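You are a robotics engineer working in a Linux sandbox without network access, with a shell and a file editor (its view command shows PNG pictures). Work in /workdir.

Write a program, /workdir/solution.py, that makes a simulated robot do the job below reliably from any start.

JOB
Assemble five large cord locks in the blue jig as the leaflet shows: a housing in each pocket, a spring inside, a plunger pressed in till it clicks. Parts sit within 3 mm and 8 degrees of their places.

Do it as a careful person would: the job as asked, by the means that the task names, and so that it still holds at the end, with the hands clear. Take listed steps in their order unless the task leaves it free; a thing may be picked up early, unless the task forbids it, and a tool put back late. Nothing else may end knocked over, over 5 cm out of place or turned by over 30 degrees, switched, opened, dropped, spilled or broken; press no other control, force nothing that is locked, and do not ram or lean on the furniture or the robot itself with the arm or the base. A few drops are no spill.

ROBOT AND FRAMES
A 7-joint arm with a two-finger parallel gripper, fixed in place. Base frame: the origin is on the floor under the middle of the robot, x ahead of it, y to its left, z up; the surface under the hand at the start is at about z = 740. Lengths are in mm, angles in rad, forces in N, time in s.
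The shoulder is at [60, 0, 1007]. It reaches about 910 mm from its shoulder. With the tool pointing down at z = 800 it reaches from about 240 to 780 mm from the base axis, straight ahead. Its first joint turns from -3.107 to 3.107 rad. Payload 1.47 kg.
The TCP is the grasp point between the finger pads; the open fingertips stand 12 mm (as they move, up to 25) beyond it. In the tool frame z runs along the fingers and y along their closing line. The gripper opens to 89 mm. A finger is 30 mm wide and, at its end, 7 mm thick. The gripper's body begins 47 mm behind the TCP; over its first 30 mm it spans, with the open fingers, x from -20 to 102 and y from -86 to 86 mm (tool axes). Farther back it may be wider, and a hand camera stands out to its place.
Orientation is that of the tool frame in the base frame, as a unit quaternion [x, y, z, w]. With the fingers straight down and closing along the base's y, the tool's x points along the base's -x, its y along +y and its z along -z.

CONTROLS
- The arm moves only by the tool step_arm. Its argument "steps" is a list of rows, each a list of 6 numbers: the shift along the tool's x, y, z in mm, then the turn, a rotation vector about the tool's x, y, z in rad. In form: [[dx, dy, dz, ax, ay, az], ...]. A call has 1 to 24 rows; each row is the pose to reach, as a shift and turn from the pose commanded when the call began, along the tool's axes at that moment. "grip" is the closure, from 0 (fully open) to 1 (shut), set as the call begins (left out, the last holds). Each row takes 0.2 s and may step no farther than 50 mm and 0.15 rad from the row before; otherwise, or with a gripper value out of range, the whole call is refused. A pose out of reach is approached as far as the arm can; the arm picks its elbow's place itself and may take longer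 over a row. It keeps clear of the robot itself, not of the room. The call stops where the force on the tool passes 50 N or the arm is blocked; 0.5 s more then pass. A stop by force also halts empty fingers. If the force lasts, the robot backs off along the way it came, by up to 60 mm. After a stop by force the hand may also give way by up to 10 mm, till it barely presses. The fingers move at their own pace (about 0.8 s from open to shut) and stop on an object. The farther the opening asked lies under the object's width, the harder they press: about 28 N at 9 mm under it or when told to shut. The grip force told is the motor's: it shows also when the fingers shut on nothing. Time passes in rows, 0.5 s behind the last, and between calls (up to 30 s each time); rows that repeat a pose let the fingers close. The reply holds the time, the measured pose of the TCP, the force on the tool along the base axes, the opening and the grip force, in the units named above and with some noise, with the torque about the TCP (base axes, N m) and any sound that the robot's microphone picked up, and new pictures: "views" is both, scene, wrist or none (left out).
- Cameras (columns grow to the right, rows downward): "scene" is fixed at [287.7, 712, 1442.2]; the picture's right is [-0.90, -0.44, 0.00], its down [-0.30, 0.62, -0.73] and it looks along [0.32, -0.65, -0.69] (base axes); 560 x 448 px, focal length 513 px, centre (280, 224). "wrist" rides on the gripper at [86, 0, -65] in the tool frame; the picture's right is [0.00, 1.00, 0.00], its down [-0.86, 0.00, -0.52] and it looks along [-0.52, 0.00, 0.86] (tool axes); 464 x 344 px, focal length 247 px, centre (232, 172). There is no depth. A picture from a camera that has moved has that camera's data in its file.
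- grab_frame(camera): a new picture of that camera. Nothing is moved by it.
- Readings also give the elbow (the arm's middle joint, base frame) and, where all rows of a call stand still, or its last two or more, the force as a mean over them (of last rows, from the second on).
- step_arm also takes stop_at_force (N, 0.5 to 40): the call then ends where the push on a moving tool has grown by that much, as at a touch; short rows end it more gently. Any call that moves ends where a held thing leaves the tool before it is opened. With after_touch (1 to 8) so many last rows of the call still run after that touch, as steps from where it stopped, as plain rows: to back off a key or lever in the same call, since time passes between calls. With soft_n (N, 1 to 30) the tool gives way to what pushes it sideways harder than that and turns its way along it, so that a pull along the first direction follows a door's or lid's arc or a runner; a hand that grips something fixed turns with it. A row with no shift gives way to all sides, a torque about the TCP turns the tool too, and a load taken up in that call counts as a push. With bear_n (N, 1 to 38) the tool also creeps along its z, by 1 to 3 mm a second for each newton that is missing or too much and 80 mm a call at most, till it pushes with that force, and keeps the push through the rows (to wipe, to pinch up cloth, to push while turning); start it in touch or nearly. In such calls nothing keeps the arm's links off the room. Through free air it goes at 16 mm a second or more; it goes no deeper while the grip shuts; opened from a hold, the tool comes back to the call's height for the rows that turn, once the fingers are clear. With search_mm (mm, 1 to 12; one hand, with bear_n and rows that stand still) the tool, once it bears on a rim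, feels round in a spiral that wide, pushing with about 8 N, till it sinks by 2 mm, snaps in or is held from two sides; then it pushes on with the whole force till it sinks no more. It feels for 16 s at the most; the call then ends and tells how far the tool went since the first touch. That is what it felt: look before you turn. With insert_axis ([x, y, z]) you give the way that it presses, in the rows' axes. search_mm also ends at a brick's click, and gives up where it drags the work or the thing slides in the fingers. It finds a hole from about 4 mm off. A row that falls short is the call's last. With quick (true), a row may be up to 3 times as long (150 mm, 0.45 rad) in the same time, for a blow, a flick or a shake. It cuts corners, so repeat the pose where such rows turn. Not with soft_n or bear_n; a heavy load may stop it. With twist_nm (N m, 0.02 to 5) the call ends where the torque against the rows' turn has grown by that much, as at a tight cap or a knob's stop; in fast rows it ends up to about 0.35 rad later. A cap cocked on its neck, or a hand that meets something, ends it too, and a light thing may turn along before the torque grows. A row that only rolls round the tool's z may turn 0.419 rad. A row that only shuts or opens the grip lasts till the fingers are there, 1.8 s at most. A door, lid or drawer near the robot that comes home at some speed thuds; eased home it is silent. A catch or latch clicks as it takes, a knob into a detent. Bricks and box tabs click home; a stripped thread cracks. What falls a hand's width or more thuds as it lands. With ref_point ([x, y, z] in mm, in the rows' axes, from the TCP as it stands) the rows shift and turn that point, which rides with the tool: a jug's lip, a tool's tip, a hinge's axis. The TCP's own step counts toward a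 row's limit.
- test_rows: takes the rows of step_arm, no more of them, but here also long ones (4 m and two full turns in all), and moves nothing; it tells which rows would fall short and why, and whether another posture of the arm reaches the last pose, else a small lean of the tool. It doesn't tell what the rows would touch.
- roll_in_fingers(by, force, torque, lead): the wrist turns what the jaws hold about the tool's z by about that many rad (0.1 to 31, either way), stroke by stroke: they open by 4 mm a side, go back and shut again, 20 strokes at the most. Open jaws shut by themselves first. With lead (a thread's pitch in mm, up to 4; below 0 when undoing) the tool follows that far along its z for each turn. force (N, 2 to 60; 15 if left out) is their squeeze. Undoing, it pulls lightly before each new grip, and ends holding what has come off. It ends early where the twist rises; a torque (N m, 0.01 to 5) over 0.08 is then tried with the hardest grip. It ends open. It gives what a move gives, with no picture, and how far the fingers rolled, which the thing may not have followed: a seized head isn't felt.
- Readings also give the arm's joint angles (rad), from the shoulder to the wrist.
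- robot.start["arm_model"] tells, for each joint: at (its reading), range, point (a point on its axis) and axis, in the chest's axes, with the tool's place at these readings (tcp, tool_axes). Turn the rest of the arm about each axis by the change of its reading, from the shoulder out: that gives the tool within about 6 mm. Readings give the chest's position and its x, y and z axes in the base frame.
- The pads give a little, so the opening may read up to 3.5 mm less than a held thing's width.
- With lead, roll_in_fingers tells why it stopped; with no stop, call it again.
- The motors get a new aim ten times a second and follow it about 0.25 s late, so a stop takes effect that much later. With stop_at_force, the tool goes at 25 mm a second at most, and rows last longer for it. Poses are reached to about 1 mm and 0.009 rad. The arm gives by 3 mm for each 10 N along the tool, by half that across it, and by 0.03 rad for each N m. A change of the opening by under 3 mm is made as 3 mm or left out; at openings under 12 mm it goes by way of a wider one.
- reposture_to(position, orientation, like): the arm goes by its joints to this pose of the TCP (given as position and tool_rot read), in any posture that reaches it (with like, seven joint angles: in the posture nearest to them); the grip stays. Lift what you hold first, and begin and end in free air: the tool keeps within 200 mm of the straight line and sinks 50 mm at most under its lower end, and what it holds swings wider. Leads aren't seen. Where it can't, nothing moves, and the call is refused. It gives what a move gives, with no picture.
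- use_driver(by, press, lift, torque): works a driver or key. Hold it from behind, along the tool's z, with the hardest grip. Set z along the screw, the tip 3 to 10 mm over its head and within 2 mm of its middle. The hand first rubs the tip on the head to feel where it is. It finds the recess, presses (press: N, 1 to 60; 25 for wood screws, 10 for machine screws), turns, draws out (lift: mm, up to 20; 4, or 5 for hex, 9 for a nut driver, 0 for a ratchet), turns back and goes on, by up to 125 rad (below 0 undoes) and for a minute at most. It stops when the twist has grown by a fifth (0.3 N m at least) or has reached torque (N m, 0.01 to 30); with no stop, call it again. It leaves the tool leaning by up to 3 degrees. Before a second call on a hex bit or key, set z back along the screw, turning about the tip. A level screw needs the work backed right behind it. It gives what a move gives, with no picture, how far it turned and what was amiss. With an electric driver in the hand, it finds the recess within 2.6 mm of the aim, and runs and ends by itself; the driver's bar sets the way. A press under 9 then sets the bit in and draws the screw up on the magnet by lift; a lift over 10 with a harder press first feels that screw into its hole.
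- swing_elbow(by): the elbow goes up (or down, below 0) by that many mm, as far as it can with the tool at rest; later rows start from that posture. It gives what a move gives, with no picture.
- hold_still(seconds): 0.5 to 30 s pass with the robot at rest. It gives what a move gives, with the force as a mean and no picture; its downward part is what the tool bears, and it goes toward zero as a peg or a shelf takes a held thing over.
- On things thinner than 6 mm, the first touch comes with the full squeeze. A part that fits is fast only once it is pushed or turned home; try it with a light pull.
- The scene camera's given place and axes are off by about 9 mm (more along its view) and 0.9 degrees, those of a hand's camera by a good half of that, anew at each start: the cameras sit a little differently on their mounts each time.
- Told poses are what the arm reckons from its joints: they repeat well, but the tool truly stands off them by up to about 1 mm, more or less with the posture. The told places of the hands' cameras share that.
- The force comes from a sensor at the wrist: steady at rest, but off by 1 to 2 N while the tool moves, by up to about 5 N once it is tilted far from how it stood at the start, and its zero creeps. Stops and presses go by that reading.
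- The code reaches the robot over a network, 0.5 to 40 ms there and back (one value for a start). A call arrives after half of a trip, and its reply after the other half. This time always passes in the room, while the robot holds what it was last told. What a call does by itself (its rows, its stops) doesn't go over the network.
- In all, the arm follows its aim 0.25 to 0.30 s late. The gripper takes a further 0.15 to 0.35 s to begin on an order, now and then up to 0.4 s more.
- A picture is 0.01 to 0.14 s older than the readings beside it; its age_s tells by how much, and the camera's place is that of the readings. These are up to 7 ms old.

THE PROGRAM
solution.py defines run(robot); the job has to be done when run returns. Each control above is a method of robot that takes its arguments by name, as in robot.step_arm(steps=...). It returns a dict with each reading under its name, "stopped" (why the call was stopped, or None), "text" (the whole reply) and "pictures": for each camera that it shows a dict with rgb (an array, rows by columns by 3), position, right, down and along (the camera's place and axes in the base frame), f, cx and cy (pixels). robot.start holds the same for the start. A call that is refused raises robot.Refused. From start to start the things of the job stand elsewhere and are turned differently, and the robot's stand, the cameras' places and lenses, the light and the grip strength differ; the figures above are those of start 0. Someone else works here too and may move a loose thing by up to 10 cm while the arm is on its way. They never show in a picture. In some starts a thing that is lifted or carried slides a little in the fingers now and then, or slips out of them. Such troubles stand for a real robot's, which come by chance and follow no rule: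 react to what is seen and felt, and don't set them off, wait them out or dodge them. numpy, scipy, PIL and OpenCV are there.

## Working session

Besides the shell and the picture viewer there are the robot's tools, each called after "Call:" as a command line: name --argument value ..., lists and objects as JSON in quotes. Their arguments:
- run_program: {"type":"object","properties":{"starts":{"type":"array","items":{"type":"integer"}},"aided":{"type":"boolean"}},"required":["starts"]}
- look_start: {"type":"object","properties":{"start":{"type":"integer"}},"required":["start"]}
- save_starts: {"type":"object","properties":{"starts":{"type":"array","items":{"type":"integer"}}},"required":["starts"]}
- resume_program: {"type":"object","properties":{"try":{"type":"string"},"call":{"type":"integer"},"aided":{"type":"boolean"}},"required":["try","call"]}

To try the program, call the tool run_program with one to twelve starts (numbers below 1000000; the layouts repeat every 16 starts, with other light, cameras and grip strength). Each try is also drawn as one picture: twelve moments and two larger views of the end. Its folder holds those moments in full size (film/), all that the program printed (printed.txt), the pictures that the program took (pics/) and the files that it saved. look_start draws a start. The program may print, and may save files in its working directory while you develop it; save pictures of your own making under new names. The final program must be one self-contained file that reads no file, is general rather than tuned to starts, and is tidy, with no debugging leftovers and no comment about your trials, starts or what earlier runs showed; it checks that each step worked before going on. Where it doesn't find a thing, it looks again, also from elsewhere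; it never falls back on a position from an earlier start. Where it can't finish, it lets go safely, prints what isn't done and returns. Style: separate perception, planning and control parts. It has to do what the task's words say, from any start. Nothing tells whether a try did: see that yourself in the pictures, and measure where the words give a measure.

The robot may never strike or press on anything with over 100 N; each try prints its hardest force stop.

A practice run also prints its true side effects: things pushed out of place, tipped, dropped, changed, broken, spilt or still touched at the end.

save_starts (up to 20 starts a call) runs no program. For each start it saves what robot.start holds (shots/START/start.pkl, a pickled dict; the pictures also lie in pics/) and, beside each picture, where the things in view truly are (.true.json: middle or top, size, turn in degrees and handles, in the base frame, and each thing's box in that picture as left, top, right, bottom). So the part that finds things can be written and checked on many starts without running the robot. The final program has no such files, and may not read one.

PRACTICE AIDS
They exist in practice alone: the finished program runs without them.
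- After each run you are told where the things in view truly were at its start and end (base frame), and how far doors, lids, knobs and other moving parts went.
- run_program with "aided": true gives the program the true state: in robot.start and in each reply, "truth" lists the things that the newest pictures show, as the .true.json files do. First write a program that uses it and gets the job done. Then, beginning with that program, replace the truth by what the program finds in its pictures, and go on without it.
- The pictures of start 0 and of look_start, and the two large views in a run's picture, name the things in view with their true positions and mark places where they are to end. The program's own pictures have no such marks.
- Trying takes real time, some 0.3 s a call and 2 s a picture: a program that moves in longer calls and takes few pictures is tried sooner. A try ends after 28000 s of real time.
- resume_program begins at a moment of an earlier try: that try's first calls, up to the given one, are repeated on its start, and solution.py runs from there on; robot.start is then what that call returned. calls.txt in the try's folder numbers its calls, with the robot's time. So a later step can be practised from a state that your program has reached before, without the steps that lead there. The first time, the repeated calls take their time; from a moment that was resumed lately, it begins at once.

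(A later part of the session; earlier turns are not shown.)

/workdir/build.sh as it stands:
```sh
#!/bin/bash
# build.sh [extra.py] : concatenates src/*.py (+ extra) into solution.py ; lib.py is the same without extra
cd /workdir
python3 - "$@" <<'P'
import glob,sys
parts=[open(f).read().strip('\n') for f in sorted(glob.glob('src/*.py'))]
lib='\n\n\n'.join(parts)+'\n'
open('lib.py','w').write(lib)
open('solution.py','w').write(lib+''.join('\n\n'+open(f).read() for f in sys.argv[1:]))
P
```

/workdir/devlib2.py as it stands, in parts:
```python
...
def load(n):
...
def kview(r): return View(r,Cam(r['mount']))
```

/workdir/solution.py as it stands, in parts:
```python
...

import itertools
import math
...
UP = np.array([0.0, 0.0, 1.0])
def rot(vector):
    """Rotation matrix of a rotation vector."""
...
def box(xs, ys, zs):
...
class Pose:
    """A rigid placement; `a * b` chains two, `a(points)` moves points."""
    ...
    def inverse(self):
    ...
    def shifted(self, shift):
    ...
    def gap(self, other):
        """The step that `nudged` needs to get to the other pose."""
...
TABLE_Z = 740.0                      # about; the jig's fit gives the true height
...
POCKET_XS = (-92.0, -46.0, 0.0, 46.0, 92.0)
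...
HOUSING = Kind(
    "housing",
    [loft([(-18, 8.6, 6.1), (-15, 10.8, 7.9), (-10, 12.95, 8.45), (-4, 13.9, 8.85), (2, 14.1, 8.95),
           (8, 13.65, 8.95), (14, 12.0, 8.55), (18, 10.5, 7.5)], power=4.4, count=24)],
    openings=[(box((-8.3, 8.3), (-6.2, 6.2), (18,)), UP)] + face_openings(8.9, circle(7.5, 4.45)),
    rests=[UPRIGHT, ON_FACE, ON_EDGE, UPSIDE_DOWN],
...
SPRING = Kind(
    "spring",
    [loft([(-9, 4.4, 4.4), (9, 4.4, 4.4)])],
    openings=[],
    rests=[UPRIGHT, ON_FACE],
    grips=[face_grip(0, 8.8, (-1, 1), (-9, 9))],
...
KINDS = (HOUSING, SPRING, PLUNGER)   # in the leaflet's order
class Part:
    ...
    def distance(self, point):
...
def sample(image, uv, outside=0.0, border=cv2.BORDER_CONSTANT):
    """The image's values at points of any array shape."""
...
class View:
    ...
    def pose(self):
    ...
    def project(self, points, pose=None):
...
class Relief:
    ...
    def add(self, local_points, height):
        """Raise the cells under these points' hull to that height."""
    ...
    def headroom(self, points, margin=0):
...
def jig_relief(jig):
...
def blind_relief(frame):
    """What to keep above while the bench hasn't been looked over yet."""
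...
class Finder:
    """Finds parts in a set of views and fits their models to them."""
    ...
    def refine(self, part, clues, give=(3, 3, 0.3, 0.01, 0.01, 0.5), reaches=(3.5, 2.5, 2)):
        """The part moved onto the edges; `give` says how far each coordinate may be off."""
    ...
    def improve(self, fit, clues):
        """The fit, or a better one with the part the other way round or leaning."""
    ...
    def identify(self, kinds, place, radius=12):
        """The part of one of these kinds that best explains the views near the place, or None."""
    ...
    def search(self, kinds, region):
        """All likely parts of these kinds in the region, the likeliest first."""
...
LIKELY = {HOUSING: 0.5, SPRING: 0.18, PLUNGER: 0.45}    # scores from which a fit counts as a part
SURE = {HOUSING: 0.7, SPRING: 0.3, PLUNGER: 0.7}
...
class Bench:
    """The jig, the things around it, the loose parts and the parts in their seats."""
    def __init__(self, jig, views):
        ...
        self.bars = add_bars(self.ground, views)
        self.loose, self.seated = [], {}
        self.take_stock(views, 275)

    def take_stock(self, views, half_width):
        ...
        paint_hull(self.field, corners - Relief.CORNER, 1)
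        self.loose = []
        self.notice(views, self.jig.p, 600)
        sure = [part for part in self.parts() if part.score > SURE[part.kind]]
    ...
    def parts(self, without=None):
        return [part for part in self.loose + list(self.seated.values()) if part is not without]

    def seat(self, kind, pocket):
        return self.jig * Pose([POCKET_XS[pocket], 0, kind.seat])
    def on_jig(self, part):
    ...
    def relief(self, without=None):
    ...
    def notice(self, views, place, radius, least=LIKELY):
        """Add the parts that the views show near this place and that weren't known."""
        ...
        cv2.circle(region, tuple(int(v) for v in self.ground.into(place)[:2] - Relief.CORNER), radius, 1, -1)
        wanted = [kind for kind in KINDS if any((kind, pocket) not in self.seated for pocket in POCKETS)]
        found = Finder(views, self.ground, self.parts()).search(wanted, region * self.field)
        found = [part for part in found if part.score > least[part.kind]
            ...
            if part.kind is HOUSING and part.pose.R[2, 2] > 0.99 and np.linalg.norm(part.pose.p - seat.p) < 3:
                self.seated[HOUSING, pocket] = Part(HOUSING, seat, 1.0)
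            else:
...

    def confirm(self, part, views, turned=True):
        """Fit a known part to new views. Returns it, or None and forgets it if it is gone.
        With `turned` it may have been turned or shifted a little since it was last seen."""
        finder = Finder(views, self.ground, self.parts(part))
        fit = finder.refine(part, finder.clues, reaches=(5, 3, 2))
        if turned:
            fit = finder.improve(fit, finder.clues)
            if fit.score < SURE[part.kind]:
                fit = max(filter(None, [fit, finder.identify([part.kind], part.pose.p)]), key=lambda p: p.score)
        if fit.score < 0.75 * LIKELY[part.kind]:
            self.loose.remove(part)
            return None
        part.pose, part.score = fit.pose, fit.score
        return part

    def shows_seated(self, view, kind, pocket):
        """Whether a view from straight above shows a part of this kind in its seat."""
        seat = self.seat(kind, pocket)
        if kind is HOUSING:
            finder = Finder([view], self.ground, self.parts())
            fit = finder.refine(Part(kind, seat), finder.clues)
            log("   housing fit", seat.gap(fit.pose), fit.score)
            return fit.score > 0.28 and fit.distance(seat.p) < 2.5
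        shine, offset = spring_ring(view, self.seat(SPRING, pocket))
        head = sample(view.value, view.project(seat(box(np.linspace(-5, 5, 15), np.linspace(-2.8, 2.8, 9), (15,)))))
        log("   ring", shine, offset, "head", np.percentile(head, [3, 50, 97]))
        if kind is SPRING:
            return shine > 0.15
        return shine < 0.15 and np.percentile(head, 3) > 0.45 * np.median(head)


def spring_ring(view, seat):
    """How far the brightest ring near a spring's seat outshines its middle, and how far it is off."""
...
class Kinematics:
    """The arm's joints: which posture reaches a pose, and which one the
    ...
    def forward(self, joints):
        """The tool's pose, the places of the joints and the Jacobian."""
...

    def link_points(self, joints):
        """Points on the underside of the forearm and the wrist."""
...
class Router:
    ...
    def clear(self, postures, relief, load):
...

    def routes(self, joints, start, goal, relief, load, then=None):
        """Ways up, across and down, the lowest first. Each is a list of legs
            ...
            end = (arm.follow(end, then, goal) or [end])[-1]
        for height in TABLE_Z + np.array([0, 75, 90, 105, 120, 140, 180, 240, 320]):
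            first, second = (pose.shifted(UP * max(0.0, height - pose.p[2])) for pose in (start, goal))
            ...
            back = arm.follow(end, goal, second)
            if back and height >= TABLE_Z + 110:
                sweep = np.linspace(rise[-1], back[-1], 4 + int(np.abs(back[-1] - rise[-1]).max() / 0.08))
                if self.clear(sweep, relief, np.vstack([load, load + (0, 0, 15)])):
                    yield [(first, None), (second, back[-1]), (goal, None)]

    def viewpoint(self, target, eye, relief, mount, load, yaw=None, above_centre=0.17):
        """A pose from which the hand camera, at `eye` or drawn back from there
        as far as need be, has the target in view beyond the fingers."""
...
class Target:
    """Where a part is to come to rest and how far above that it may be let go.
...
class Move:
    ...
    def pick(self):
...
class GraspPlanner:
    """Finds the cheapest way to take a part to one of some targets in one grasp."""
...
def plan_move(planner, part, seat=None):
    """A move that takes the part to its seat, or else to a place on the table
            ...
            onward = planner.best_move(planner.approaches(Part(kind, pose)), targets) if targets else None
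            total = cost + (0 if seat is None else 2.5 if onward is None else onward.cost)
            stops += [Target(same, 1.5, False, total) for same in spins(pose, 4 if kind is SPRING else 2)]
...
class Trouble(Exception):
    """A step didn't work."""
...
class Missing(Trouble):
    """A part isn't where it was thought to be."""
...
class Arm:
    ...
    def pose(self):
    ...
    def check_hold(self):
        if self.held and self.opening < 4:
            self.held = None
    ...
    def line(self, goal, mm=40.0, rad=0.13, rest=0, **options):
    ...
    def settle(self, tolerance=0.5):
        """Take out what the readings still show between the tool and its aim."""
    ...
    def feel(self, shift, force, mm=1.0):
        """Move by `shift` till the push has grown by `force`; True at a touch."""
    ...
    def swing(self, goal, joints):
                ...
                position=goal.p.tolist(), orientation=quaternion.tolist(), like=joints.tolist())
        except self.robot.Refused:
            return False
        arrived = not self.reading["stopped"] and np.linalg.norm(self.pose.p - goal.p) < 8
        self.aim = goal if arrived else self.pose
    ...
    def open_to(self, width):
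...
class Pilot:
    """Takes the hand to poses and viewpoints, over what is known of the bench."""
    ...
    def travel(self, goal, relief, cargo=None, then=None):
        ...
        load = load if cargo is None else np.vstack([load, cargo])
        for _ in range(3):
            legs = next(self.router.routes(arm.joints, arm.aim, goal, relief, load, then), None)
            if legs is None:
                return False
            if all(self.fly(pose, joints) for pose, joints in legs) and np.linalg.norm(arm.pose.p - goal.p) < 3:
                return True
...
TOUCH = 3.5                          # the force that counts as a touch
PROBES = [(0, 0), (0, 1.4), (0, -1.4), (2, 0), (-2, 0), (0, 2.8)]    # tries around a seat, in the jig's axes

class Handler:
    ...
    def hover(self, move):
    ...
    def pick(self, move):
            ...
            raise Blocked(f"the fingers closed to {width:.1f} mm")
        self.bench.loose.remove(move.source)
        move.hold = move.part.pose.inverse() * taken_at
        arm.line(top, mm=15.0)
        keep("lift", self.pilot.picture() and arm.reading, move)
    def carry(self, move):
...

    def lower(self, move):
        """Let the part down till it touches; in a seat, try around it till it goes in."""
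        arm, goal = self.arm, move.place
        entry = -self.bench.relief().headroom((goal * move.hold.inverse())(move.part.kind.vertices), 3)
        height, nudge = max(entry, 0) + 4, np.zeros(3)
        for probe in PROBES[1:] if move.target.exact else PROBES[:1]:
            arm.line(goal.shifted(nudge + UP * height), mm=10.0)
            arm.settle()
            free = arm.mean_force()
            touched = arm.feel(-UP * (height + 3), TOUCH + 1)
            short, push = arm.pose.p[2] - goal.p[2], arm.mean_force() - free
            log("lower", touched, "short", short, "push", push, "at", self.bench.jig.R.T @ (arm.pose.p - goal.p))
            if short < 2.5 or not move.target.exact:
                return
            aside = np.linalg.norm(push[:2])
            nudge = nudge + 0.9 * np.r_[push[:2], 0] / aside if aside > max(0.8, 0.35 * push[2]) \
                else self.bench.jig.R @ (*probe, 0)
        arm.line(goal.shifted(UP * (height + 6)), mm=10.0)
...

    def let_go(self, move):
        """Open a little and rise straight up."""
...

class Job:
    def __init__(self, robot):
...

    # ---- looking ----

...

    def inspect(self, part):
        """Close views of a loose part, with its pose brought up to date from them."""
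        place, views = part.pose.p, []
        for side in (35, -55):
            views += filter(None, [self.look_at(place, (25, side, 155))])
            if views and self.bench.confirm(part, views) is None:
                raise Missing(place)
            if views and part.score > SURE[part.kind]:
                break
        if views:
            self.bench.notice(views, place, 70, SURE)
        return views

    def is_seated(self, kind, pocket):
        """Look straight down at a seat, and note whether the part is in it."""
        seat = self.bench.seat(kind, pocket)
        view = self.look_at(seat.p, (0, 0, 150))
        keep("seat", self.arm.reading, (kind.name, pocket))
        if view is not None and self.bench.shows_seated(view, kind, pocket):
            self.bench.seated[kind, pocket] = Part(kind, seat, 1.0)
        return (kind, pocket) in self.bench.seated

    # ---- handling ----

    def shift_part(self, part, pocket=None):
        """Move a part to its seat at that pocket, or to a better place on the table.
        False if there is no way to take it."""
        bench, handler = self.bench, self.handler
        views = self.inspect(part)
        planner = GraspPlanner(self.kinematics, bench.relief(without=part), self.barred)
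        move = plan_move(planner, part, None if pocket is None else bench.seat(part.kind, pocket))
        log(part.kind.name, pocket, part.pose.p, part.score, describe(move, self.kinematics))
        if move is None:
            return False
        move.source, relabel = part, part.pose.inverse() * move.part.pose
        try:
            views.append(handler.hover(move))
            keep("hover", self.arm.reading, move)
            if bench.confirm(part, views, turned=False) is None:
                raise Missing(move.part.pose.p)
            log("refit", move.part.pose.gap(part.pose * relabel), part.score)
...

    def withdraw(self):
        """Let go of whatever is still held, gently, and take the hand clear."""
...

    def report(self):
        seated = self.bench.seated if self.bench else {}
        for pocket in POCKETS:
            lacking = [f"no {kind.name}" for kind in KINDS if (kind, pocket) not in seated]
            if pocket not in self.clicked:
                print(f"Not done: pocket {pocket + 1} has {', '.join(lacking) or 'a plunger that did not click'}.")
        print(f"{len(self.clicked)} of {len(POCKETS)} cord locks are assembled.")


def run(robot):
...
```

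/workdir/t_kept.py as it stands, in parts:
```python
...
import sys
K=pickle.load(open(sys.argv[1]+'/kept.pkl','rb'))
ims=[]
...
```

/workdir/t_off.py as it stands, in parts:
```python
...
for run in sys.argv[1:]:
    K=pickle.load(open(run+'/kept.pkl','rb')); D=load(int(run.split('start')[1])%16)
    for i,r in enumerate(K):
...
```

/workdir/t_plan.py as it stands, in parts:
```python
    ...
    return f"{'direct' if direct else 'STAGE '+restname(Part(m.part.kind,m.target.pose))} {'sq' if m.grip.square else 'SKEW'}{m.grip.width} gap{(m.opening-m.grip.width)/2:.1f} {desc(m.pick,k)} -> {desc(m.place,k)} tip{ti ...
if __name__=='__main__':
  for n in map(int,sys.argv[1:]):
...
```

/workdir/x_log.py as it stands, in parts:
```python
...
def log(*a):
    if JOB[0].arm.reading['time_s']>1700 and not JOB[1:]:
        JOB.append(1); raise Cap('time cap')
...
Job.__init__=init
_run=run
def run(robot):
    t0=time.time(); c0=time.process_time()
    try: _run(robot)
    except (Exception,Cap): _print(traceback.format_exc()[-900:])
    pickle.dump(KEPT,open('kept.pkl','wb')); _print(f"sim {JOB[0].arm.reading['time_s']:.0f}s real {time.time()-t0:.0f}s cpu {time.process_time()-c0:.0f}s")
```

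```bash
cd /workdir && cat > sub.py <<'E'
def sub(f,a,b):
    f=f if '/' in f or f.endswith('.py') else __import__('glob').glob(f'/workdir/src/{f}*.py')[0]
    s=open(f).read(); assert s.count(a)==1,(f,s.count(a),a); open(f,'w').write(s.replace(a,b))
def subdef(f,start,end,b):
    f=__import__('glob').glob(f'/workdir/src/{f}*.py')[0]
    s=open(f).read(); assert s.count(start)==1,(f,start); i=s.index(start); j=len(s) if end is None else s.index(end,i+1); open(f,'w').write(s[:i]+b+s[j:])
E
python3 - <<'E'
from sub import *
sub('30','''    def link_points(self, joints):''','''    def sweep(self, first, last, depth=3):
        """Postures that lead to the last one by joint moves in which the tool hardly sags."""
        middle = (first + last) / 2
        place = (self.forward(first)[0].p + self.forward(last)[0].p) / 2
        if depth == 0 or self.forward(middle)[0].p[2] > place[2] - 25:
            return [last]
        for _ in range(4):
            tool, _, jacobian = self.forward(middle)
            middle = middle + np.linalg.pinv(jacobian[:3, :4]).tolist() @ (place - tool.p) @ np.eye(4, 7)
        return self.sweep(first, middle, depth - 1) + self.sweep(middle, last, depth - 1)

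    def link_points(self, joints):''')
sub('30',"middle = middle + np.linalg.pinv(jacobian[:3, :4]).tolist() @ (place - tool.p) @ np.eye(4, 7)","middle[:4] += np.linalg.pinv(jacobian[:3, :4]) @ (place - tool.p)")
sub('30',"def routes(self, joints, start, goal, relief, load, then=None):","def routes(self, joints, start, goal, relief, load, then=None, lowest=0):")
sub('30',"for height in TABLE_Z + np.array([0, 75, 90, 105, 120, 140, 180, 240, 320]):","for height in [TABLE_Z + h for h in (0, 75, 90, 105, 120, 140, 180, 240, 320) if h >= lowest]:")
sub('30','''            if back and height >= TABLE_Z + 110:
                sweep = np.linspace(rise[-1], back[-1], 4 + int(np.abs(back[-1] - rise[-1]).max() / 0.08))
                if self.clear(sweep, relief, np.vstack([load, load + (0, 0, 15)])):
                    yield [(first, None), (second, back[-1]), (goal, None)]
''','''            if back and height >= TABLE_Z + 110:
                stops = arm.sweep(rise[-1], back[-1])
                passed = [q for a, b in zip(rise[-1:] + stops, stops)
                          for q in np.linspace(a, b, 4 + int(np.abs(b - a).max() / 0.08))]
                if self.clear(passed, relief, np.vstack([load, load + (0, 0, 15)])):
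                    yield [(first, None), *[(arm.forward(q)[0], q) for q in stops[:-1]], (second, back[-1]), (goal, None)]
''')
sub('45','''        for _ in range(3):
            legs = next(self.router.routes(arm.joints, arm.aim, goal, relief, load, then), None)
            if legs is None:
                return False
''','''        for lowest in (0, 0, 140, 240):
            legs = next(self.router.routes(arm.joints, arm.aim, goal, relief, load, then, lowest), None)
            if legs is None:
                log("no route", arm.joints, arm.aim.p, goal.p)
                return False
''')
sub('40','''        except self.robot.Refused:
            return False
''','''        except self.robot.Refused as refusal:
            log("refused", refusal, self.joints, joints)
            return False
''')
sub('50','''        move.hold = move.part.pose.inverse() * taken_at
''','''        miss = goal.gap(taken_at).reshape(2, 3) @ goal.R * ((1, 0, 1), (0, 1, 0))    # the fingers take out the rest
        move.hold = move.hold * Pose(miss[0], rot(miss[1]))
''')
sub('32','''            total = cost + (0 if''','''            total = cost + 0.4 + (0 if''')
sub('28','''            return fit.score > 0.28 and fit.distance(seat.p) < 2.5''','''            filled = sample(view.dark, view.project(seat(box(range(-9, 10), range(-6, 7), (18,))))).mean()
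            return filled > 0.6 and fit.score > 0.15 and fit.distance(seat.p) < 2.5''')
sub('x_log.py','''_run=run
def run(robot):
''','''TAPE=[]
class Tape:
    def __init__(s,r): s._r=r; s.start=r.start; s.Refused=r.Refused; TAPE.append(dict(r.start))
    def __getattr__(s,n):
        def f(**k):
            try: a=getattr(s._r,n)(**k)
            except s.Refused as e: TAPE.append((n,k,str(e))); raise
            TAPE.append((n,k,dict(a))); return a
        return f
_run=run
def run(robot):
    robot=Tape(robot)
''')
sub('x_log.py',"pickle.dump(KEPT,open('kept.pkl','wb'));","pickle.dump((KEPT,TAPE),open('kept.pkl','wb'));")
E
cat > x_search.py <<'E'
OFFS=[(1.2,0),(0,1.2),(-2,1.5),(0,-3),(3,0),(0,3.5)]
def lower(self,move):
    arm,goal=self.arm,move.place
    entry=-self.bench.relief().headroom((goal*move.hold.inverse())(move.part.kind.vertices),3); height=max(entry,0)+4
    for off in (OFFS if move.target.exact else [])+[(0,0)]:
        arm.line(goal.shifted(self.bench.jig.R@(*off,0)+UP*height),mm=10.0); arm.settle()
        t=arm.feel(-UP*(height+1),TOUCH+1); short=arm.pose.p[2]-goal.p[2]
        log('lower',off,t,short,self.bench.jig.R.T@(arm.pose.p-goal.p))
        if short>3 and move.target.exact:
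            arm.reading=arm.robot.step_arm(steps=[[0]*6]*2,bear_n=6,search_mm=4,insert_axis=(-UP@arm.aim.R).tolist(),views='wrist'); 
            log('  search',self.bench.jig.R.T@(arm.pose.p-goal.p),arm.force,goal.gap(arm.pose)[3:],arm.reading['stopped'],arm.reading['text'][:260].replace('\n',' | '))
            arm.aim=arm.pose; keep('search',arm.reading,move)
        if off!=(0,0): arm.line(arm.aim.shifted(UP*(height-(arm.pose.p[2]-goal.p[2]))),mm=5.0)
Handler.lower=lower
POCKETS=[0,4]
E
./build.sh x_log.py x_search.py; sed -i 's/>1700 and/>2500 and/' solution.py
cat >> devlib2.py <<'E'
def kept(run):
    K=pickle.load(open(run+'/kept.pkl','rb')); return K[0] if isinstance(K,tuple) else K
E
sed -i "s/pickle.load(open(run+'\/kept.pkl','rb'))/kept(run)/; s/pickle.load(open(sys.argv\[1\]+'\/kept.pkl','rb'))/kept(sys.argv[1])/" t_slide.py t_off.py t_route.py t_kept.py
python3 - <<'E'
from devlib2 import *
D=load(1); k=Kinematics(D['start'])
for a,b in (([0.2,0.5,-0.08,1.74,0.38,1.35,0.4],[0.77,0.45,-0.17,2.42,0.74,-0.7,-0.15]),([0.51,0.16,0.11,2.4,-1.36,0.8,2.46],[1.16,0.38,-0.86,2.53,0.07,-0.38,-2.77])):
    a,b=np.array(a),np.array(b); st=k.sweep(a,b); print(k.forward(a)[0].p)
    for p,q in zip([a]+st,st): print(q,k.forward(q)[0].p,min(k.forward(x)[0].p[2] for x in np.linspace(p,q,20)))
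E
```

```text
[520.96 137.61 842.08]
[ 0.47  0.17 -0.16  2.33  0.56  0.33  0.12] [554.   158.96 851.65] 833.1191428959257
[ 0.77  0.45 -0.17  2.42  0.74 -0.7  -0.15] [587.04 180.31 861.23] 840.8275786595786
[498.99 166.81 839.04]
[ 0.76  0.13 -0.48  2.42 -0.65  0.21 -0.16] [542.84 146.57 849.98] 821.2603688085261
[ 1.16  0.38 -0.86  2.53  0.07 -0.38 -2.77] [586.69 126.32 860.92] 835.7328955650308
```

Call:
run_program --starts '[0]' --aided true

```text
start 0: the program ran to its end; ended at 909 s after 456 calls; force stops 0; side effects: none; picture: runs/015_start0/film.png
truly, at the start (base frame, mm): large housing middle [492.0, 71.0, 758.0], turned 52.0 degrees; large spring middle [754.0, 102.0, 749.0], turned 151.0 degrees; large housing middle [484.0, 295.0, 758.0], turned 137.0 degrees; large spring middle [638.0, 375.0, 749.0], turned 58.0 degrees; large housing middle [588.0, 309.0, 758.0], turned 100.0 degrees; large housing middle [703.0, 27.0, 758.0], turned -2.0 degrees; large spring middle [764.0, 246.0, 749.0], turned 167.0 degrees; large housing middle [470.0, -10.0, 758.0], turned 133.0 degrees; large spring middle [551.0, 52.0, 749.0], turned -86.0 degrees; large plunger middle [575.0, 383.0, 745.0], turned -145.0 degrees; large plunger middle [544.0, -53.0, 745.0], turned -98.0 degrees; large plunger middle [690.0, 128.0, 745.0], turned 165.0 degrees; large plunger middle [553.0, 212.0, 745.0], turned -154.0 degrees; large plunger middle [530.0, 148.0, 745.0], turned -91.0 degrees; press nest middle [560.0, -180.0, 753.0], turned -90.0 degrees; press nest middle [550.0, -120.0, 753.0], turned -90.0 degrees
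truly, at the end (base frame, mm): large housing middle [492.0, 71.0, 758.0], turned 52.0 degrees; large spring middle [754.0, 102.0, 749.0], turned 151.0 degrees; large housing middle [634.0, 270.0, 771.0], turned -90.0 degrees; large housing middle [640.0, 88.0, 764.0], turned 90.0 degrees; large spring middle [712.0, -19.0, 749.0], turned 68.0 degrees; large housing middle [703.0, 27.0, 758.0], turned -2.0 degrees; large housing middle [470.0, -10.0, 758.0], turned 133.0 degrees; large plunger middle [575.0, 383.0, 745.0], turned -145.0 degrees; large plunger middle [544.0, -53.0, 745.0], turned -98.0 degrees; large plunger middle [690.0, 128.0, 745.0], turned 165.0 degrees; large plunger middle [640.0, 88.0, 778.0], turned 89.0 degrees; large plunger middle [621.0, 270.0, 778.0], turned 90.0 degrees; plunger holder middle [790.0, 135.0, 746.0], turned -90.0 degrees; spring peg bar middle [730.0, 225.0, 749.0], turned -90.0 degrees; stop collar middle [690.0, -120.0, 750.0], turned -90.0 degrees; press nest middle [550.0, -120.0, 753.0], turned -90.0 degrees
Not done: pocket 1 has a plunger that did not click.
1 of 2 cord locks are assembled.
sim 909s real 1335s cpu 71s
```

```bash
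cd /workdir; grep -E "lower|search|truth|plunger [0-9]|ring|press|push" runs/015_start0/log.txt | grep -v "hover\|lift" | sed -E 's/\| time_s.*//; s/ tool \[[^]]*\]//' | cut -c1-250
```

```text
   121    truth hand [-0.03,-0.37,-0.53] tilt 0 yaw -90.00 exp 0.33
   131 lower (1.20 0) False 0.86 [0.54,0.49,0.86]
   142 lower (0 1.20) True 1.06 [-0.66,0.79,1.06]
   148 lower (-2 1.50) True 2.16 [-0.76,0.59,2.16]
   155 lower (0 -3) True 11.76 [1.54,-1.31,11.76]
   174   search [0.74,0.49,0.96] [1.2,1.9,4.3] [0.01,0.0,-0.02] None time_s: 173.8 | position: [640.2, 271.5, 788.3] | tool_rot: [0.712, 0.702, 0.001, -0.004] | force: [1.2, 1.9, 4.3] | mean force: [0.63, -0.33, 5.55] | torque: [-0.04, -0.06, 0.01] |
   174    truth search [-0.1,-0.38,-0.73] tilt 0 yaw -91.00 exp 0.40
   182 lower (3 0) True 2.46 [0.84,-0.11,2.46]
   190 lower (0 3.50) True 13.56 [-0.16,2.49,13.56]
   193   search [0.14,0.59,0.96] [0.2,0.4,0.8] [-0.0,0.0,-0.0] stopped in row 2: it sank and bears again, or is held from two sides; the commanded pose is now the measured one time_s: 193.2 | position: [640.3, 272.1, 788.3] | tool_rot: [0.708, 0.706,
   193    truth search [-0.3,0.19,-0.73] tilt 0 yaw -90.00 exp 0.08
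   200 lower (0 0) True 0.96 [0.04,0.59,0.96]
   232    truth hand [0.5,0.11,-0.22] tilt 0 yaw 91.00 exp 0.17
   238 lower (1.20 0) False -0.24 [0.53,0.51,-0.24]
   248 lower (0 1.20) False -0.24 [0.03,0.31,-0.24]
   254 lower (-2 1.50) True 7.26 [-1.77,0.61,7.26]
   262   search [0.43,-1.79,0.16] [0.2,0.3,1.4] [0.0,-0.03,-0.0] stopped in row 2: it sank and bears again, or is held from two sides; the commanded pose is now the measured one time_s: 261.7 | position: [638.2, 87.3, 788.5] | tool_rot: [0.707, 0.707
   262    truth search [-0.0,0.38,0.06] tilt 2 yaw 90.00 exp 1.95
   271 lower (0 -3) True 7.26 [-0.27,-1.09,7.26]
   289   search [1.13,0.01,0.36] [-2.0,4.6,7.1] [0.02,0.02,0.01] None time_s: 289.4 | position: [640.0, 86.6, 788.7] | tool_rot: [0.702, 0.712, 0.002, -0.013] | force: [-2.0, 4.6, 7.1] | mean force: [0.33, 0.05, 5.53] | torque: [-0.03, -0.04, -0.12] 
   289    truth search [0.37,-0.35,-1.14] tilt 1 yaw 91.00 exp 1.50
   300 lower (3 0) True -0.04 [0.83,0.11,-0.04]
   304 lower (0 3.50) True 15.56 [0.03,3.41,15.56]
   308   search [0.33,0.21,-0.14] [0.1,0.6,1.0] [-0.0,0.0,-0.0] stopped in row 2: it sank and bears again, or is held from two sides; the commanded pose is now the measured one time_s: 307.7 | position: [640.2, 87.4, 788.2] | tool_rot: [0.708, 0.706,
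   308    truth search [-0.13,0.35,-0.62] tilt 0 yaw 90.00 exp 0.16
   318 lower (0 0) False -0.14 [0.03,0.41,-0.14]
   327 spring 0 [550.84,52.16,749.68] 0.54 SEAT sq8.8 gap5.0 t0 y9 -> t0 y65 tip[-0.0,0.0,1.0] drop23.9 cost0.13
   349    truth hand [0.4,0.34,-0.67] tilt 0 yaw -7.00 exp 0.16
   358 lower (1.20 0) False -0.78 [0.5,0.29,-0.78]
   364 lower (0 1.20) False -0.98 [-0.5,1.59,-0.98]
   369 lower (-2 1.50) False -0.38 [-1.8,1.59,-0.38]
   374 lower (0 -3) True 9.02 [-0.01,-3.21,9.02]
   378   search [-0.6,-0.01,-1.18] [0.0,0.5,0.8] [0.0,-0.0,-0.0] stopped in row 2: it sank and bears again, or is held from two sides; the commanded pose is now the measured one time_s: 378.2 | position: [639.7, 272.7, 806.8] | tool_rot: [0.708, 0.70
   378    truth search [0.3,0.41,-0.47] tilt 1 yaw -8.00 exp 0.00
   384 lower (3 0) False -0.68 [2.5,-0.22,-0.68]
   388 lower (0 3.50) True 8.62 [-0.1,4.19,8.62]
   396   search [-3.1,2.49,0.32] [0.1,0.4,0.3] [-0.01,0.02,-0.01] stopped in row 2: it sank and bears again, or is held from two sides; the commanded pose is now the measured one time_s: 396.4 | position: [642.2, 275.2, 808.3] | tool_rot: [0.709, 0.7
   396    truth search [0.2,0.23,0.02] tilt 1 yaw -10.00 exp 1.15
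   402 lower (0 0) False -0.78 [0.1,0.49,-0.78]
   408    ring 0.65 [0.3,-0.3] head [0.24,0.42,1.35]
   412 spring 4 [637.92,374.52,749.74] 0.55 SEAT sq8.8 gap5.0 t0 y12 -> t0 y81 tip[0.0,0.0,1.0] drop24.0 cost0.16
   432    truth hand [0.34,-0.33,-0.34] tilt 0 yaw 100.00 exp 0.21
   441 lower (1.20 0) False -0.57 [1.14,-0.19,-0.57]
   448 lower (0 1.20) False -0.87 [0.15,0.91,-0.87]
   456 lower (-2 1.50) False -0.27 [-1.75,1.61,-0.27]
   460 lower (0 -3) True 9.13 [-0.06,-2.39,9.13]
   465   search [-0.46,-0.29,-1.17] [-0.1,0.7,0.8] [-0.0,-0.0,-0.0] stopped in row 2: it sank and bears again, or is held from two sides; the commanded pose is now the measured one time_s: 464.9 | position: [639.7, 88.6, 806.9] | tool_rot: [0.707, 0.
   465    truth search [0.3,-0.35,-0.55] tilt 1 yaw 101.00 exp 0.21
   472 lower (3 0) False -1.37 [2.54,0.61,-1.37]
   477 lower (0 3.50) True 8.83 [-0.25,4.71,8.83]
   488   search [2.54,0.61,-1.17] [-0.3,0.3,1.5] [-0.01,0.0,-0.0] stopped in row 2: it sank and bears again, or is held from two sides; the commanded pose is now the measured one time_s: 488.1 | position: [640.6, 85.6, 806.9] | tool_rot: [0.707, 0.70
   488    truth search [0.44,-0.31,-0.55] tilt 1 yaw 108.00 exp 0.30
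   496 lower (0 0) False -1.07 [-0.36,0.41,-1.07]
   502    ring 0.68 [0.6,0.3] head [0.22,0.49,1.25]
   505 plunger 0 [529.69,148.48,745.05] 0.78 STAGE sq13.7 gap5.0 t-0 y-19 -> t0 y-90 tip[-0.0,2.0,1.0] drop0.0 cost1.75
   528 lower (0 0) True 0.83 [-0.18,0.06,0.83]
   536 plunger 0 [470.1,180.08,745.12] 0.92 SEAT sq13.7 gap5.0 t-40 y88 -> t50 y-26 tip[-0.0,-7.0,1.0] drop3.2 cost1.24
   561    truth hand [-0.55,0.05,-0.33] tilt 0 yaw 91.00 exp 0.13
   569 lower (1.20 0) False 0.53 [1.25,0.11,0.53]
   577 lower (0 1.20) False 0.43 [-0.15,0.41,0.43]
   583 lower (-2 1.50) True 9.53 [-2.75,1.81,9.53]
   590   search [0.65,0.91,0.33] [-0.6,0.1,1.2] [0.0,-0.01,0.0] stopped in row 2: it sank and bears again, or is held from two sides; the commanded pose is now the measured one time_s: 589.5 | position: [615.3, 271.3, 799.9] | tool_rot: [0.905, 0.002
   590    truth search [-0.72,-0.42,-0.04] tilt 1 yaw 91.00 exp 0.34
   597 lower (0 -3) True 12.23 [0.75,-1.79,12.23]
   616   search [1.14,-5.59,-3.27] [1.6,0.8,6.4] [0.01,-0.01,0.0] None time_s: 616.5 | position: [608.8, 270.8, 796.3] | tool_rot: [0.904, 0.0, 0.428, -0.005] | force: [1.6, 0.8, 6.4] | mean force: [0.91, 0.62, 5.84] | torque: [0.02, -0.09, 0.02] | o
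   616    truth search [1.67,-0.06,0.39] tilt 12 yaw 90.00 exp 0.87
   627 lower (3 0) True 12.33 [2.25,-1.5,12.33]
   644   search [5.44,-3.8,9.63] [-0.9,1.3,6.5] [-0.0,-0.02,-0.03] None time_s: 643.9 | position: [610.6, 266.5, 809.2] | tool_rot: [0.902, -0.015, 0.43, 0.007] | force: [-0.9, 1.3, 6.5] | mean force: [-2.24, 0.65, 6.46] | torque: [-0.02, -0.15, 0.01
   644    truth search [2.8,-0.66,1.36] tilt 16 yaw 89.00 exp 1.00
   653 lower (0 3.50) True 12.53 [-1.05,3.51,12.53]
   670   search [-4.35,1.01,11.23] [-3.2,-2.9,6.9] [-0.01,-0.01,0.0] None time_s: 670.5 | position: [615.4, 276.3, 810.8] | tool_rot: [0.905, 0.004, 0.426, 0.001] | force: [-3.2, -2.9, 6.9] | mean force: [-1.87, 0.07, 6.38] | torque: [-0.13, -0.08, -
   670    truth search [2.15,-0.37,1.01] tilt 14 yaw 91.00 exp 0.53
   677 lower (0 0) True 11.83 [-0.35,-0.19,11.83]
   694   search [2.44,-4.4,9.03] [-0.7,0.1,5.1] [0.0,-0.03,-0.03] None time_s: 694.4 | position: [610.0, 269.5, 808.6] | tool_rot: [0.901, -0.013, 0.434, 0.005] | force: [-0.7, 0.1, 5.1] | mean force: [-2.25, 0.12, 6.41] | torque: [-0.06, -0.13, -0.0
   694    truth search [2.26,-0.82,1.75] tilt 16 yaw 89.00 exp 1.47
   701    ring 0.01 [2.1,1.8] head [0.29,0.3,0.31]
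   710 press touch False [-0.21,0.51,-5.77]
   718 press touch False [0.19,0.71,-6.27]
   722 plunger 4 [552.42,212.66,744.96] 0.92 SEAT sq13.7 gap5.0 t55 y-89 -> t-35 y171 tip[-0.0,-10.0,1.0] drop0.5 cost2.05
   756    truth hand [0.03,0.21,-0.33] tilt 0 yaw 90.00 exp 0.16
   764 lower (1.20 0) False 0.23 [0.85,0.03,0.23]
   774 lower (0 1.20) True 12.33 [-0.25,2.03,12.33]
   792   search [1.25,-2.37,-0.67] [-0.5,1.4,6.4] [0.0,-0.01,0.02] None time_s: 792.4 | position: [614.2, 86.7, 800.3] | tool_rot: [-0.011, 0.953, 0.004, 0.303] | force: [-0.5, 1.4, 6.4] | mean force: [-1.62, 0.75, 6.06] | torque: [-0.07, -0.13, -0.1
   792    truth search [1.24,-0.27,-0.33] tilt 4 yaw 93.00 exp 0.40
   800 lower (-2 1.50) True 12.93 [-2.35,1.33,12.93]
   812   search [-0.95,-3.57,-0.57] [-1.0,0.1,2.8] [-0.01,-0.02,-0.01] stopped in row 2: it sank and bears again, or is held from two sides; the commanded pose is now the measured one time_s: 811.7 | position: [613.0, 88.9, 800.4] | tool_rot: [0.003,
   812    truth search [1.21,0.41,0.31] tilt 5 yaw 90.00 exp 1.07
   822 lower (0 -3) False -0.77 [-0.45,-3.27,-0.77]
   827 lower (3 0) True 12.43 [3.05,-0.07,12.43]
   835   search [-0.85,-1.37,-1.07] [-0.5,0.6,1.2] [0.0,-0.01,-0.0] stopped in row 2: it sank and bears again, or is held from two sides; the commanded pose is now the measured one time_s: 834.8 | position: [615.2, 88.8, 799.9] | tool_rot: [0.001, 0.
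   835    truth search [1.19,0.23,1.02] tilt 3 yaw 90.00 exp 0.51
   840 lower (0 3.50) True 15.93 [0.16,3.63,15.93]
   857   search [0.35,0.13,14.43] [-0.2,-1.8,7.2] [0.0,-0.01,-0.02] None time_s: 857.0 | position: [616.7, 87.6, 815.4] | tool_rot: [0.008, 0.952, -0.001, 0.305] | force: [-0.2, -1.8, 7.2] | mean force: [-1.21, 0.38, 6.29] | torque: [-0.16, -0.22, -0
   857    truth search [1.64,-0.29,0.46] tilt 5 yaw 89.00 exp 0.67
   866 lower (0 0) True 11.73 [-0.75,-0.17,11.73]
   879   search [-2.16,-4.77,4.43] [-0.7,0.7,0.9] [-0.0,-0.01,-0.03] stopped in row 2: it sank and bears again, or is held from two sides; the commanded pose is now the measured one time_s: 879.4 | position: [611.8, 90.1, 805.4] | tool_rot: [0.012, 0
   879    truth search [2.64,-0.39,1.56] tilt 11 yaw 88.00 exp 0.47
   889    ring -0.02 [-1.5,-0.6] head [0.33,0.49,0.56]
   898 press touch True [0.31,-0.39,0.53]
   899    push [-0.64,-0.23,6.12] [0.9,0.5,-0.1] 
   900    push [-1.04,-0.53,9.82] [1.3,0.4,-0.3] 
   901    push [-1.34,-0.23,13.72] [1.0,0.1,-0.6] 
   902    push [-1.24,-0.03,17.12] [0.8,-0.2,-0.8] 
   903    push [-1.94,-0.63,19.82] [0.8,0.0,-0.8] 
   904    push [-2.14,-0.63,22.22] [0.7,0.0,-1.0] 
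   905    push [-0.84,-0.13,21.92] [0.3,0.0,-1.9] snap
```

```bash
cd /workdir
python3 - <<'E'
from sub import *
# ---- world
sub('28',"self.loose, self.seated = [], {}","self.loose = []\n        self.counts = [0 for _ in POCKETS]               # how many of its three parts each pocket holds")
sub('28',"self.loose + list(self.seated.values()) if part is not without]","self.loose + self.seated() if part is not without]")
sub('28','''    def seat(self, kind, pocket):''','''    def seated(self, but=None):
        return [Part(kind, self.seat(kind, pocket), 1.0)
                for pocket in POCKETS if pocket != but for kind in KINDS[:self.counts[pocket]]]

    def seat(self, kind, pocket):''')
sub('28',"wanted = [kind for kind in KINDS if any((kind, pocket) not in self.seated for pocket in POCKETS)]\n        found = Finder(views, self.ground, self.parts()).search(wanted, region * self.field)",
 "found = Finder(views, self.ground, self.parts()).search(KINDS[min(self.counts):], region * self.field)")
sub('28',"self.seated[HOUSING, pocket] = Part(HOUSING, seat, 1.0)","self.counts[pocket] = 1")
subdef('28','    def confirm(','def spring_ring','''    def confirm(self, part, views, turned=True):
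        """Fit a known part to new views; False if it doesn't show in them.
        With `turned` it may have been turned or shifted a little since it was last seen."""
        finder = Finder(views, self.ground, self.parts(part))
        fit = finder.refine(part, finder.clues, reaches=(5, 3, 2))
        if turned:
            fit = finder.improve(fit, finder.clues)
            if fit.score < SURE[part.kind]:
                fit = max(filter(None, [fit, finder.identify([part.kind], part.pose.p)]), key=lambda p: p.score)
        log("   confirm", part.kind.name, part.pose.gap(fit.pose), fit.score, fit.detail)
        if fit.score > 0.6 * LIKELY[part.kind]:
            part.pose, part.score = fit.pose, fit.score
        return fit.score > 0.6 * LIKELY[part.kind]

    def count_in(self, pocket, view):
        """How many parts a view from straight above shows to be seated in the pocket."""
        seat, finder = self.seat(HOUSING, pocket), Finder([view], self.ground, self.loose + self.seated(but=pocket))
        fit = finder.refine(Part(HOUSING, seat), finder.clues)
        black = sample(view.dark, view.project(seat(box((-11, -10, -9, 9, 10, 11), range(-5, 6), (16,))))).mean()
        mouth = sample(view.value, view.project(seat(box(np.linspace(-5, 5, 15), np.linspace(-2.8, 2.8, 9), (24,)))))
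        darkest, usual, brightest = np.percentile(mouth, (3, 50, 97))
        shine, offset = spring_ring(view, self.seat(SPRING, pocket))
        log("   seat", pocket, seat.gap(fit.pose)[:2], fit.score, "black", black, "ring", shine, offset, "mouth", darkest, usual, brightest)
        if black < 0.6 or fit.score < 0.1 or fit.distance(seat.p) > 2.5:
            return 0
        if shine > 0.15 or brightest > 0.9:
            return 2
        return 3 if darkest > 0.45 * usual and self.counts[pocket] >= 2 else 1


''')
# ---- arm
sub('40','''        if self.held and self.opening < 4:''','''        if self.held and (self.opening < 4 or "left the tool" in str(self.reading["stopped"])):''')
# ---- handling
sub('50',"PROBES = [(0, 0), (0, 1.4), (0, -1.4), (2, 0), (-2, 0), (0, 2.8)]    # tries around a seat, in the jig's axes","PROBES = [(0, 0), (0, 1.6), (0, -1.6), (1.7, 0), (-1.7, 0), (0, 3.2), (0, -3.2)]    # around a seat, in the jig's axes")
subdef('50','    def lower(','    def let_go','''    def lower(self, move):
        """Let the part down till it touches; at a seat, try around it till it goes in."""
        arm, goal = self.arm, move.place
        entry = -self.bench.relief().headroom((goal * move.hold.inverse())(move.part.kind.vertices), 3)
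        height = max(entry, 0) + 5
        for probe in PROBES if move.target.exact else PROBES[:1]:
            start = goal.shifted(self.bench.jig.R @ (*probe, height))
            arm.line(start, mm=10.0)
            arm.settle()
            arm.feel(-UP * (height + 2), TOUCH)
            log("lower", probe, "at", self.bench.jig.R.T @ (arm.pose.p - goal.p))
            if arm.pose.p[2] < goal.p[2] + 4.5:
                return
            arm.line(start, mm=5.0)
        raise Trouble("it doesn't go in" if move.target.exact else "something is in the way")

''')
sub('50',"        self.bench.loose.remove(move.source)\n","")
# ---- job
subdef('60','class Job:','    # ---- looking','''TRIES = 10                           # for each step at each pocket


class Job:
    def __init__(self, robot):
        self.robot, self.pilot = robot, Pilot(robot)
        self.arm, self.kinematics = self.pilot.arm, self.pilot.kinematics
        self.bench = self.handler = None
        self.clicked, self.barred = set(), []
        self.tries, self.surveys_left = collections.Counter(), 4

''')
sub('00','import itertools','import collections\nimport itertools')
subdef('60','    def inspect(','    def withdraw','''    def inspect(self, part):
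        """Close views of a loose part, with its pose brought up to date from them."""
        place, views, shown = part.pose.p, [], True
        for side in (35, -55):
            views += filter(None, [self.look_at(place, (25, side, 155))])
            shown = not views or self.bench.confirm(part, views)
            if views and shown and part.score > SURE[part.kind]:
                break
        if not shown:
            raise Missing(place)
        if views:
            self.bench.notice(views, place, 70, SURE)
        return views

    def look_into(self, pocket):
        """Look straight down into a pocket, and note how many parts are seated there."""
        view = self.look_at(self.bench.seat(SPRING, pocket).p, (0, 0, 155))
        keep("seat", self.arm.reading, ("any", pocket))
        if view is None:
            raise Trouble(f"there is no view of pocket {pocket + 1}")
        self.bench.counts[pocket] = self.bench.count_in(pocket, view)
        return self.bench.counts[pocket]

    # ---- handling ----

    def shift_part(self, part, pocket=None):
        """Move a part to its seat at that pocket, or to a better place on the table.
        False if there is no way to take it."""
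        bench, handler = self.bench, self.handler
        views = self.inspect(part)
        planner = GraspPlanner(self.kinematics, bench.relief(without=part), self.barred)
        move = plan_move(planner, part, None if pocket is None else bench.seat(part.kind, pocket))
        log(part.kind.name, pocket, part.pose.p, part.score, describe(move, self.kinematics))
        if move is None:
            return False
        stance = part.pose.inverse() * move.part.pose
        try:
            views.append(handler.hover(move))
            keep("hover", self.arm.reading, move)
            if not bench.confirm(part, views[-1:], turned=False) or not bench.confirm(part, views, turned=False):
                raise Missing(part.pose.p)
            move.part = Part(part.kind, part.pose * stance)
            handler.pick(move)
        except Blocked:
            self.barred.append(move.pick)
            raise
        bench.loose.remove(part)
        try:
            handler.carry(move)
            handler.lower(move)
        except Trouble:
            if self.arm.held:
                self.barred.append(move.pick)
                handler.put_back(move)
            raise
        handler.let_go(move)
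        if not move.target.exact:
            bench.loose.append(Part(part.kind, move.target.pose, part.score))
        elif self.look_into(pocket) <= KINDS.index(part.kind):
            raise Trouble(f"it doesn't show in pocket {pocket + 1}")
        return True

    def try_parts(self, parts, pocket=None):
        """Move the first of these parts that can be taken; False if there is none."""
        for part in sorted(parts, key=lambda p: (not self.bench.on_jig(p), p.score < SURE[p.kind],
                                                 p.distance(self.arm.pose.p))):
            if self.shift_part(part, pocket):
                return True
        return False

    def fill(self, kind, pocket):
        """One move toward getting a part of this kind into its seat: clear the jig,
        bring a part, make room around one, or else look for one."""
        bench = self.bench
        own = [part for part in bench.loose if part.kind is kind]
        near = [part for part in bench.loose if any(0 < part.distance(other.pose.p) < 60 for other in own)]
        if not (self.try_parts([part for part in bench.loose if bench.on_jig(part) and part.kind is not kind])
                or self.try_parts(own, pocket) or self.try_parts(near)) and self.surveys_left:
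            self.search_bench()

    def press(self, pocket):
        if self.handler.press(pocket):
            self.clicked.add(pocket)
        else:
            self.look_into(pocket)
            raise Trouble("the plunger didn't click")

    def next_pocket(self):
        """The pocket that is next in the leaflet's order, or None when there is no more to do."""
        counts = self.bench.counts
        waiting = [k for k in POCKETS if k not in self.clicked and self.tries[k, counts[k]] < TRIES]
        return min(waiting, key=lambda k: min(counts[k], 2), default=None)

    def assemble(self):
        jig, views = self.measure_jig(self.find_jig())
        self.arm.open_to(30)
        self.bench = Bench(jig, views + self.sweep(jig, blind_relief(jig)))
        log("stock", [(p.kind.name[0], round(p.score, 2)) for p in self.bench.loose])
        self.handler = Handler(self.pilot, self.bench)
        for pocket in iter(self.next_pocket, None):
            count = self.bench.counts[pocket]
            self.tries[pocket, count] += 1
            try:
                self.fill(KINDS[count], pocket) if count < len(KINDS) else self.press(pocket)
            except Trouble as trouble:
                if self.arm.held:
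                    raise
                print(f"Pocket {pocket + 1}, {KINDS[min(count, 2)].name}: {trouble}; looking again.")
                self.arm.open_to(30)
                self.search_near(trouble.place if isinstance(trouble, Missing) else self.arm.pose.p)

''')
subdef('60','    def report(','def run','''    def report(self):
        for pocket in POCKETS:
            if pocket not in self.clicked:
                lacking = [f"no {kind.name}" for kind in KINDS[self.bench.counts[pocket] if self.bench else 0:]]
                print(f"Not done: pocket {pocket + 1} has {', '.join(lacking) or 'a plunger that did not click'}.")
        print(f"{len(self.clicked)} of {len(POCKETS)} cord locks are assembled.")


''')
E
cat > replay.py <<'E'
"""replay(run, until): feeds a run's recorded replies to the current code (lib + x_log); returns the Job at time `until`."""
import pickle,os,sys,numpy as np
class Stop(BaseException): pass
class Refused(Exception): pass
class Fake:
    Refused=Refused
    def __init__(s,tape,until): s.start=tape[0]; s.tape=tape; s.i=0; s.until=until; s.warned=False
    def __getattr__(s,n):
        def f(**k):
            s.i+=1
            if s.i>=len(s.tape): raise Stop
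            m,kk,a=s.tape[s.i]
            if m!=n: print('DIVERGED at',s.i,m,n); raise Stop
            if n=='step_arm' and not s.warned and np.abs(np.array(k['steps'][-1])-kk['steps'][-1]).max()>3: print('drift at',s.i,a['time_s']); s.warned=True
            if isinstance(a,str): raise Refused(a)
            if a['time_s']>s.until: raise Stop
            return a
        return f
def replay(run,until,own=True,patch=None,quiet=False):
    tape=pickle.load(open(run+'/kept.pkl','rb'))[1]
    G={'__name__':'sol'}; src=open(run+'/solution.py' if own else '/workdir/solution.py').read(); exec(compile(src,'sol','exec'),G)
    G['log']=(lambda *a:None) if quiet else lambda *a:print(f"{G['JOB'][0].arm.reading['time_s']:6.0f}",*map(G['fmt'],a)); G['keep']=lambda *a:None
    if patch: patch(G)
    try: G['_run'](Fake(tape,until))
    except Stop: G['TB']=sys.exc_info()[2]
    return G['JOB'][0],G
E
cat > x_off.py <<'E'
_lower=Handler.lower
def lower(self,move):
    if move.part.kind is SPRING and move.target.exact:
        k=int(np.argmin([abs(self.bench.ground.into(move.target.pose.p)[0]-x) for x in POCKET_XS]))
        move.target=Target(move.target.pose.shifted(self.bench.jig.R[:,0]*[1.5,-2,2.5,-2.7,2][k]),move.target.drop,True)
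    _lower(self,move)
_ji=Job.__init__
def ji(self,robot):
    _ji(self,robot)
    if os.getcwd().endswith('start5'): Handler.lower=lower
Job.__init__=ji
E
./build.sh x_log.py x_off.py; python3 -c "import solution"; python3 - <<'E'
from devlib2 import *
for run in ('runs/014_start1','runs/014_start4'):
  for r in kept(run):
    if r['tag']=='seat':
        b=Bench.__new__(Bench); b.jig=Pose(*r['jig']); b.ground=jig_relief(b.jig); b.loose=[]; b.counts=[0]*5; p=r['what'][1]; b.counts[p]=2
        import lib; lib.log=lambda *a:print(*[np.round(x,2) if not isinstance(x,str) else x for x in a],end=' ')
        print(r['what'][0],b.count_in(p,kview(r)))
E
```

```text
   seat 0 [ 0.14 -0.27] 0.38 black 0.61 ring -0.06 [-3.  -1.8] mouth 0.04 0.36 0.5 housing 1
   seat 1 [-0.05  0.02] 0.38 black 0.52 ring -0.08 [-3.  0.] mouth 0.04 0.42 0.55 housing 0
   seat 2 [0.44 0.75] 0.39 black 0.65 ring -0.06 [-0.6 -0.6] mouth 0.05 0.45 0.55 housing 1
   seat 3 [-0.34  0.71] 0.3 black 0.57 ring -0.06 [-0.6 -0.9] mouth 0.05 0.51 0.6 housing 0
   seat 4 [0.22 0.23] 0.39 black 0.58 ring -0.06 [-0.3  1.8] mouth 0.12 0.5 0.58 housing 0
   seat 0 [-0.19  0.07] 0.29 black 0.63 ring 0.69 [-0.3  0. ] mouth 0.13 0.4 1.41 spring 2
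   seat 1 [-0.37 -0.  ] 0.3 black 0.55 ring 0.72 [0.3 0.3] mouth 0.15 0.45 1.46 spring 0
   seat 2 [0.69 0.64] 0.26 black 0.67 ring 0.8 [-0.   1.2] mouth 0.15 0.46 1.49 spring 2
   seat 3 [0.44 0.92] 0.28 black 0.68 ring 0.73 [-0.6  0.6] mouth 0.21 0.5 1.55 spring 2
   seat 4 [0.05 0.37] 0.24 black 0.65 ring 0.83 [-0.3  0.6] mouth 0.18 0.51 1.46 spring 2
   seat 0 [0.41 0.12] 0.17 black 0.7 ring -0.01 [-0.  -0.9] mouth 0.42 0.54 0.6 plunger 3
   seat 1 [ 0.72 -0.01] 0.27 black 0.67 ring -0.03 [-0.9  0. ] mouth 0.42 0.55 0.61 plunger 3
   seat 2 [0.19 0.41] 0.24 black 0.66 ring -0.03 [-0.9  0.6] mouth 0.41 0.57 0.65 plunger 3
   seat 3 [0.13 0.77] 0.27 black 0.73 ring -0.02 [-1.5  1.2] mouth 0.36 0.54 0.61 plunger 3
   seat 0 [-0.28  0.1 ] 0.44 black 0.85 ring -0.06 [-3.   1.8] mouth 0.07 0.27 0.37 housing 1
   seat 1 [ 0.48 -0.56] 0.4 black 0.79 ring -0.04 [-3.   0.9] mouth 0.06 0.32 0.4 housing 1
   seat 2 [ 0.58 -0.22] 0.41 black 0.79 ring -0.07 [0.3 0. ] mouth 0.05 0.33 0.43 housing 1
   seat 3 [-0.16 -0.56] 0.43 black 0.78 ring -0.06 [ 0.6 -0.3] mouth 0.05 0.39 0.46 housing 1
   seat 4 [ 0.24 -0.53] 0.35 black 0.8 ring -0.05 [-0.  -0.3] mouth 0.06 0.4 0.48 housing 1
   seat 0 [-0.7   0.26] 0.38 black 0.84 ring 0.72 [-0.6  0.3] mouth 0.17 0.32 1.33 spring 2
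   seat 1 [-0.49 -0.13] 0.38 black 0.81 ring 0.51 [-0.  -1.2] mouth 0.17 0.34 1.14 spring 2
   seat 2 [-0.77  0.  ] 0.3 black 0.78 ring 0.81 [-0.  -0.9] mouth 0.19 0.37 1.36 spring 2
   seat 3 [ 0.52 -0.43] 0.28 black 0.68 ring 0.66 [ 0.3 -0.3] mouth 0.21 0.41 1.34 spring 2
   seat 4 [-1.04 -0.28] 0.27 black 0.77 ring 0.72 [-0.  -0.6] mouth 0.2 0.46 1.25 spring 2
   seat 0 [0.06 0.05] 0.21 black 0.9 ring -0.0 [-1.5 -1.2] mouth 0.38 0.5 0.52 plunger 3
   seat 1 [ 0.51 -0.16] 0.14 black 0.89 ring -0.01 [-0.   0.9] mouth 0.41 0.51 0.54 plunger 3
   seat 2 [0.09 0.11] 0.2 black 0.83 ring -0.01 [-1.2 -1.2] mouth 0.37 0.51 0.55 plunger 3
   seat 3 [ 0.23 -0.09] 0.22 black 0.88 ring -0.01 [-0.9  0.9] mouth 0.37 0.51 0.54 plunger 3
   seat 4 [ 0.29 -0.46] 0.36 black 0.89 ring -0.01 [-0.3  1.2] mouth 0.38 0.48 0.53 plunger 3
```

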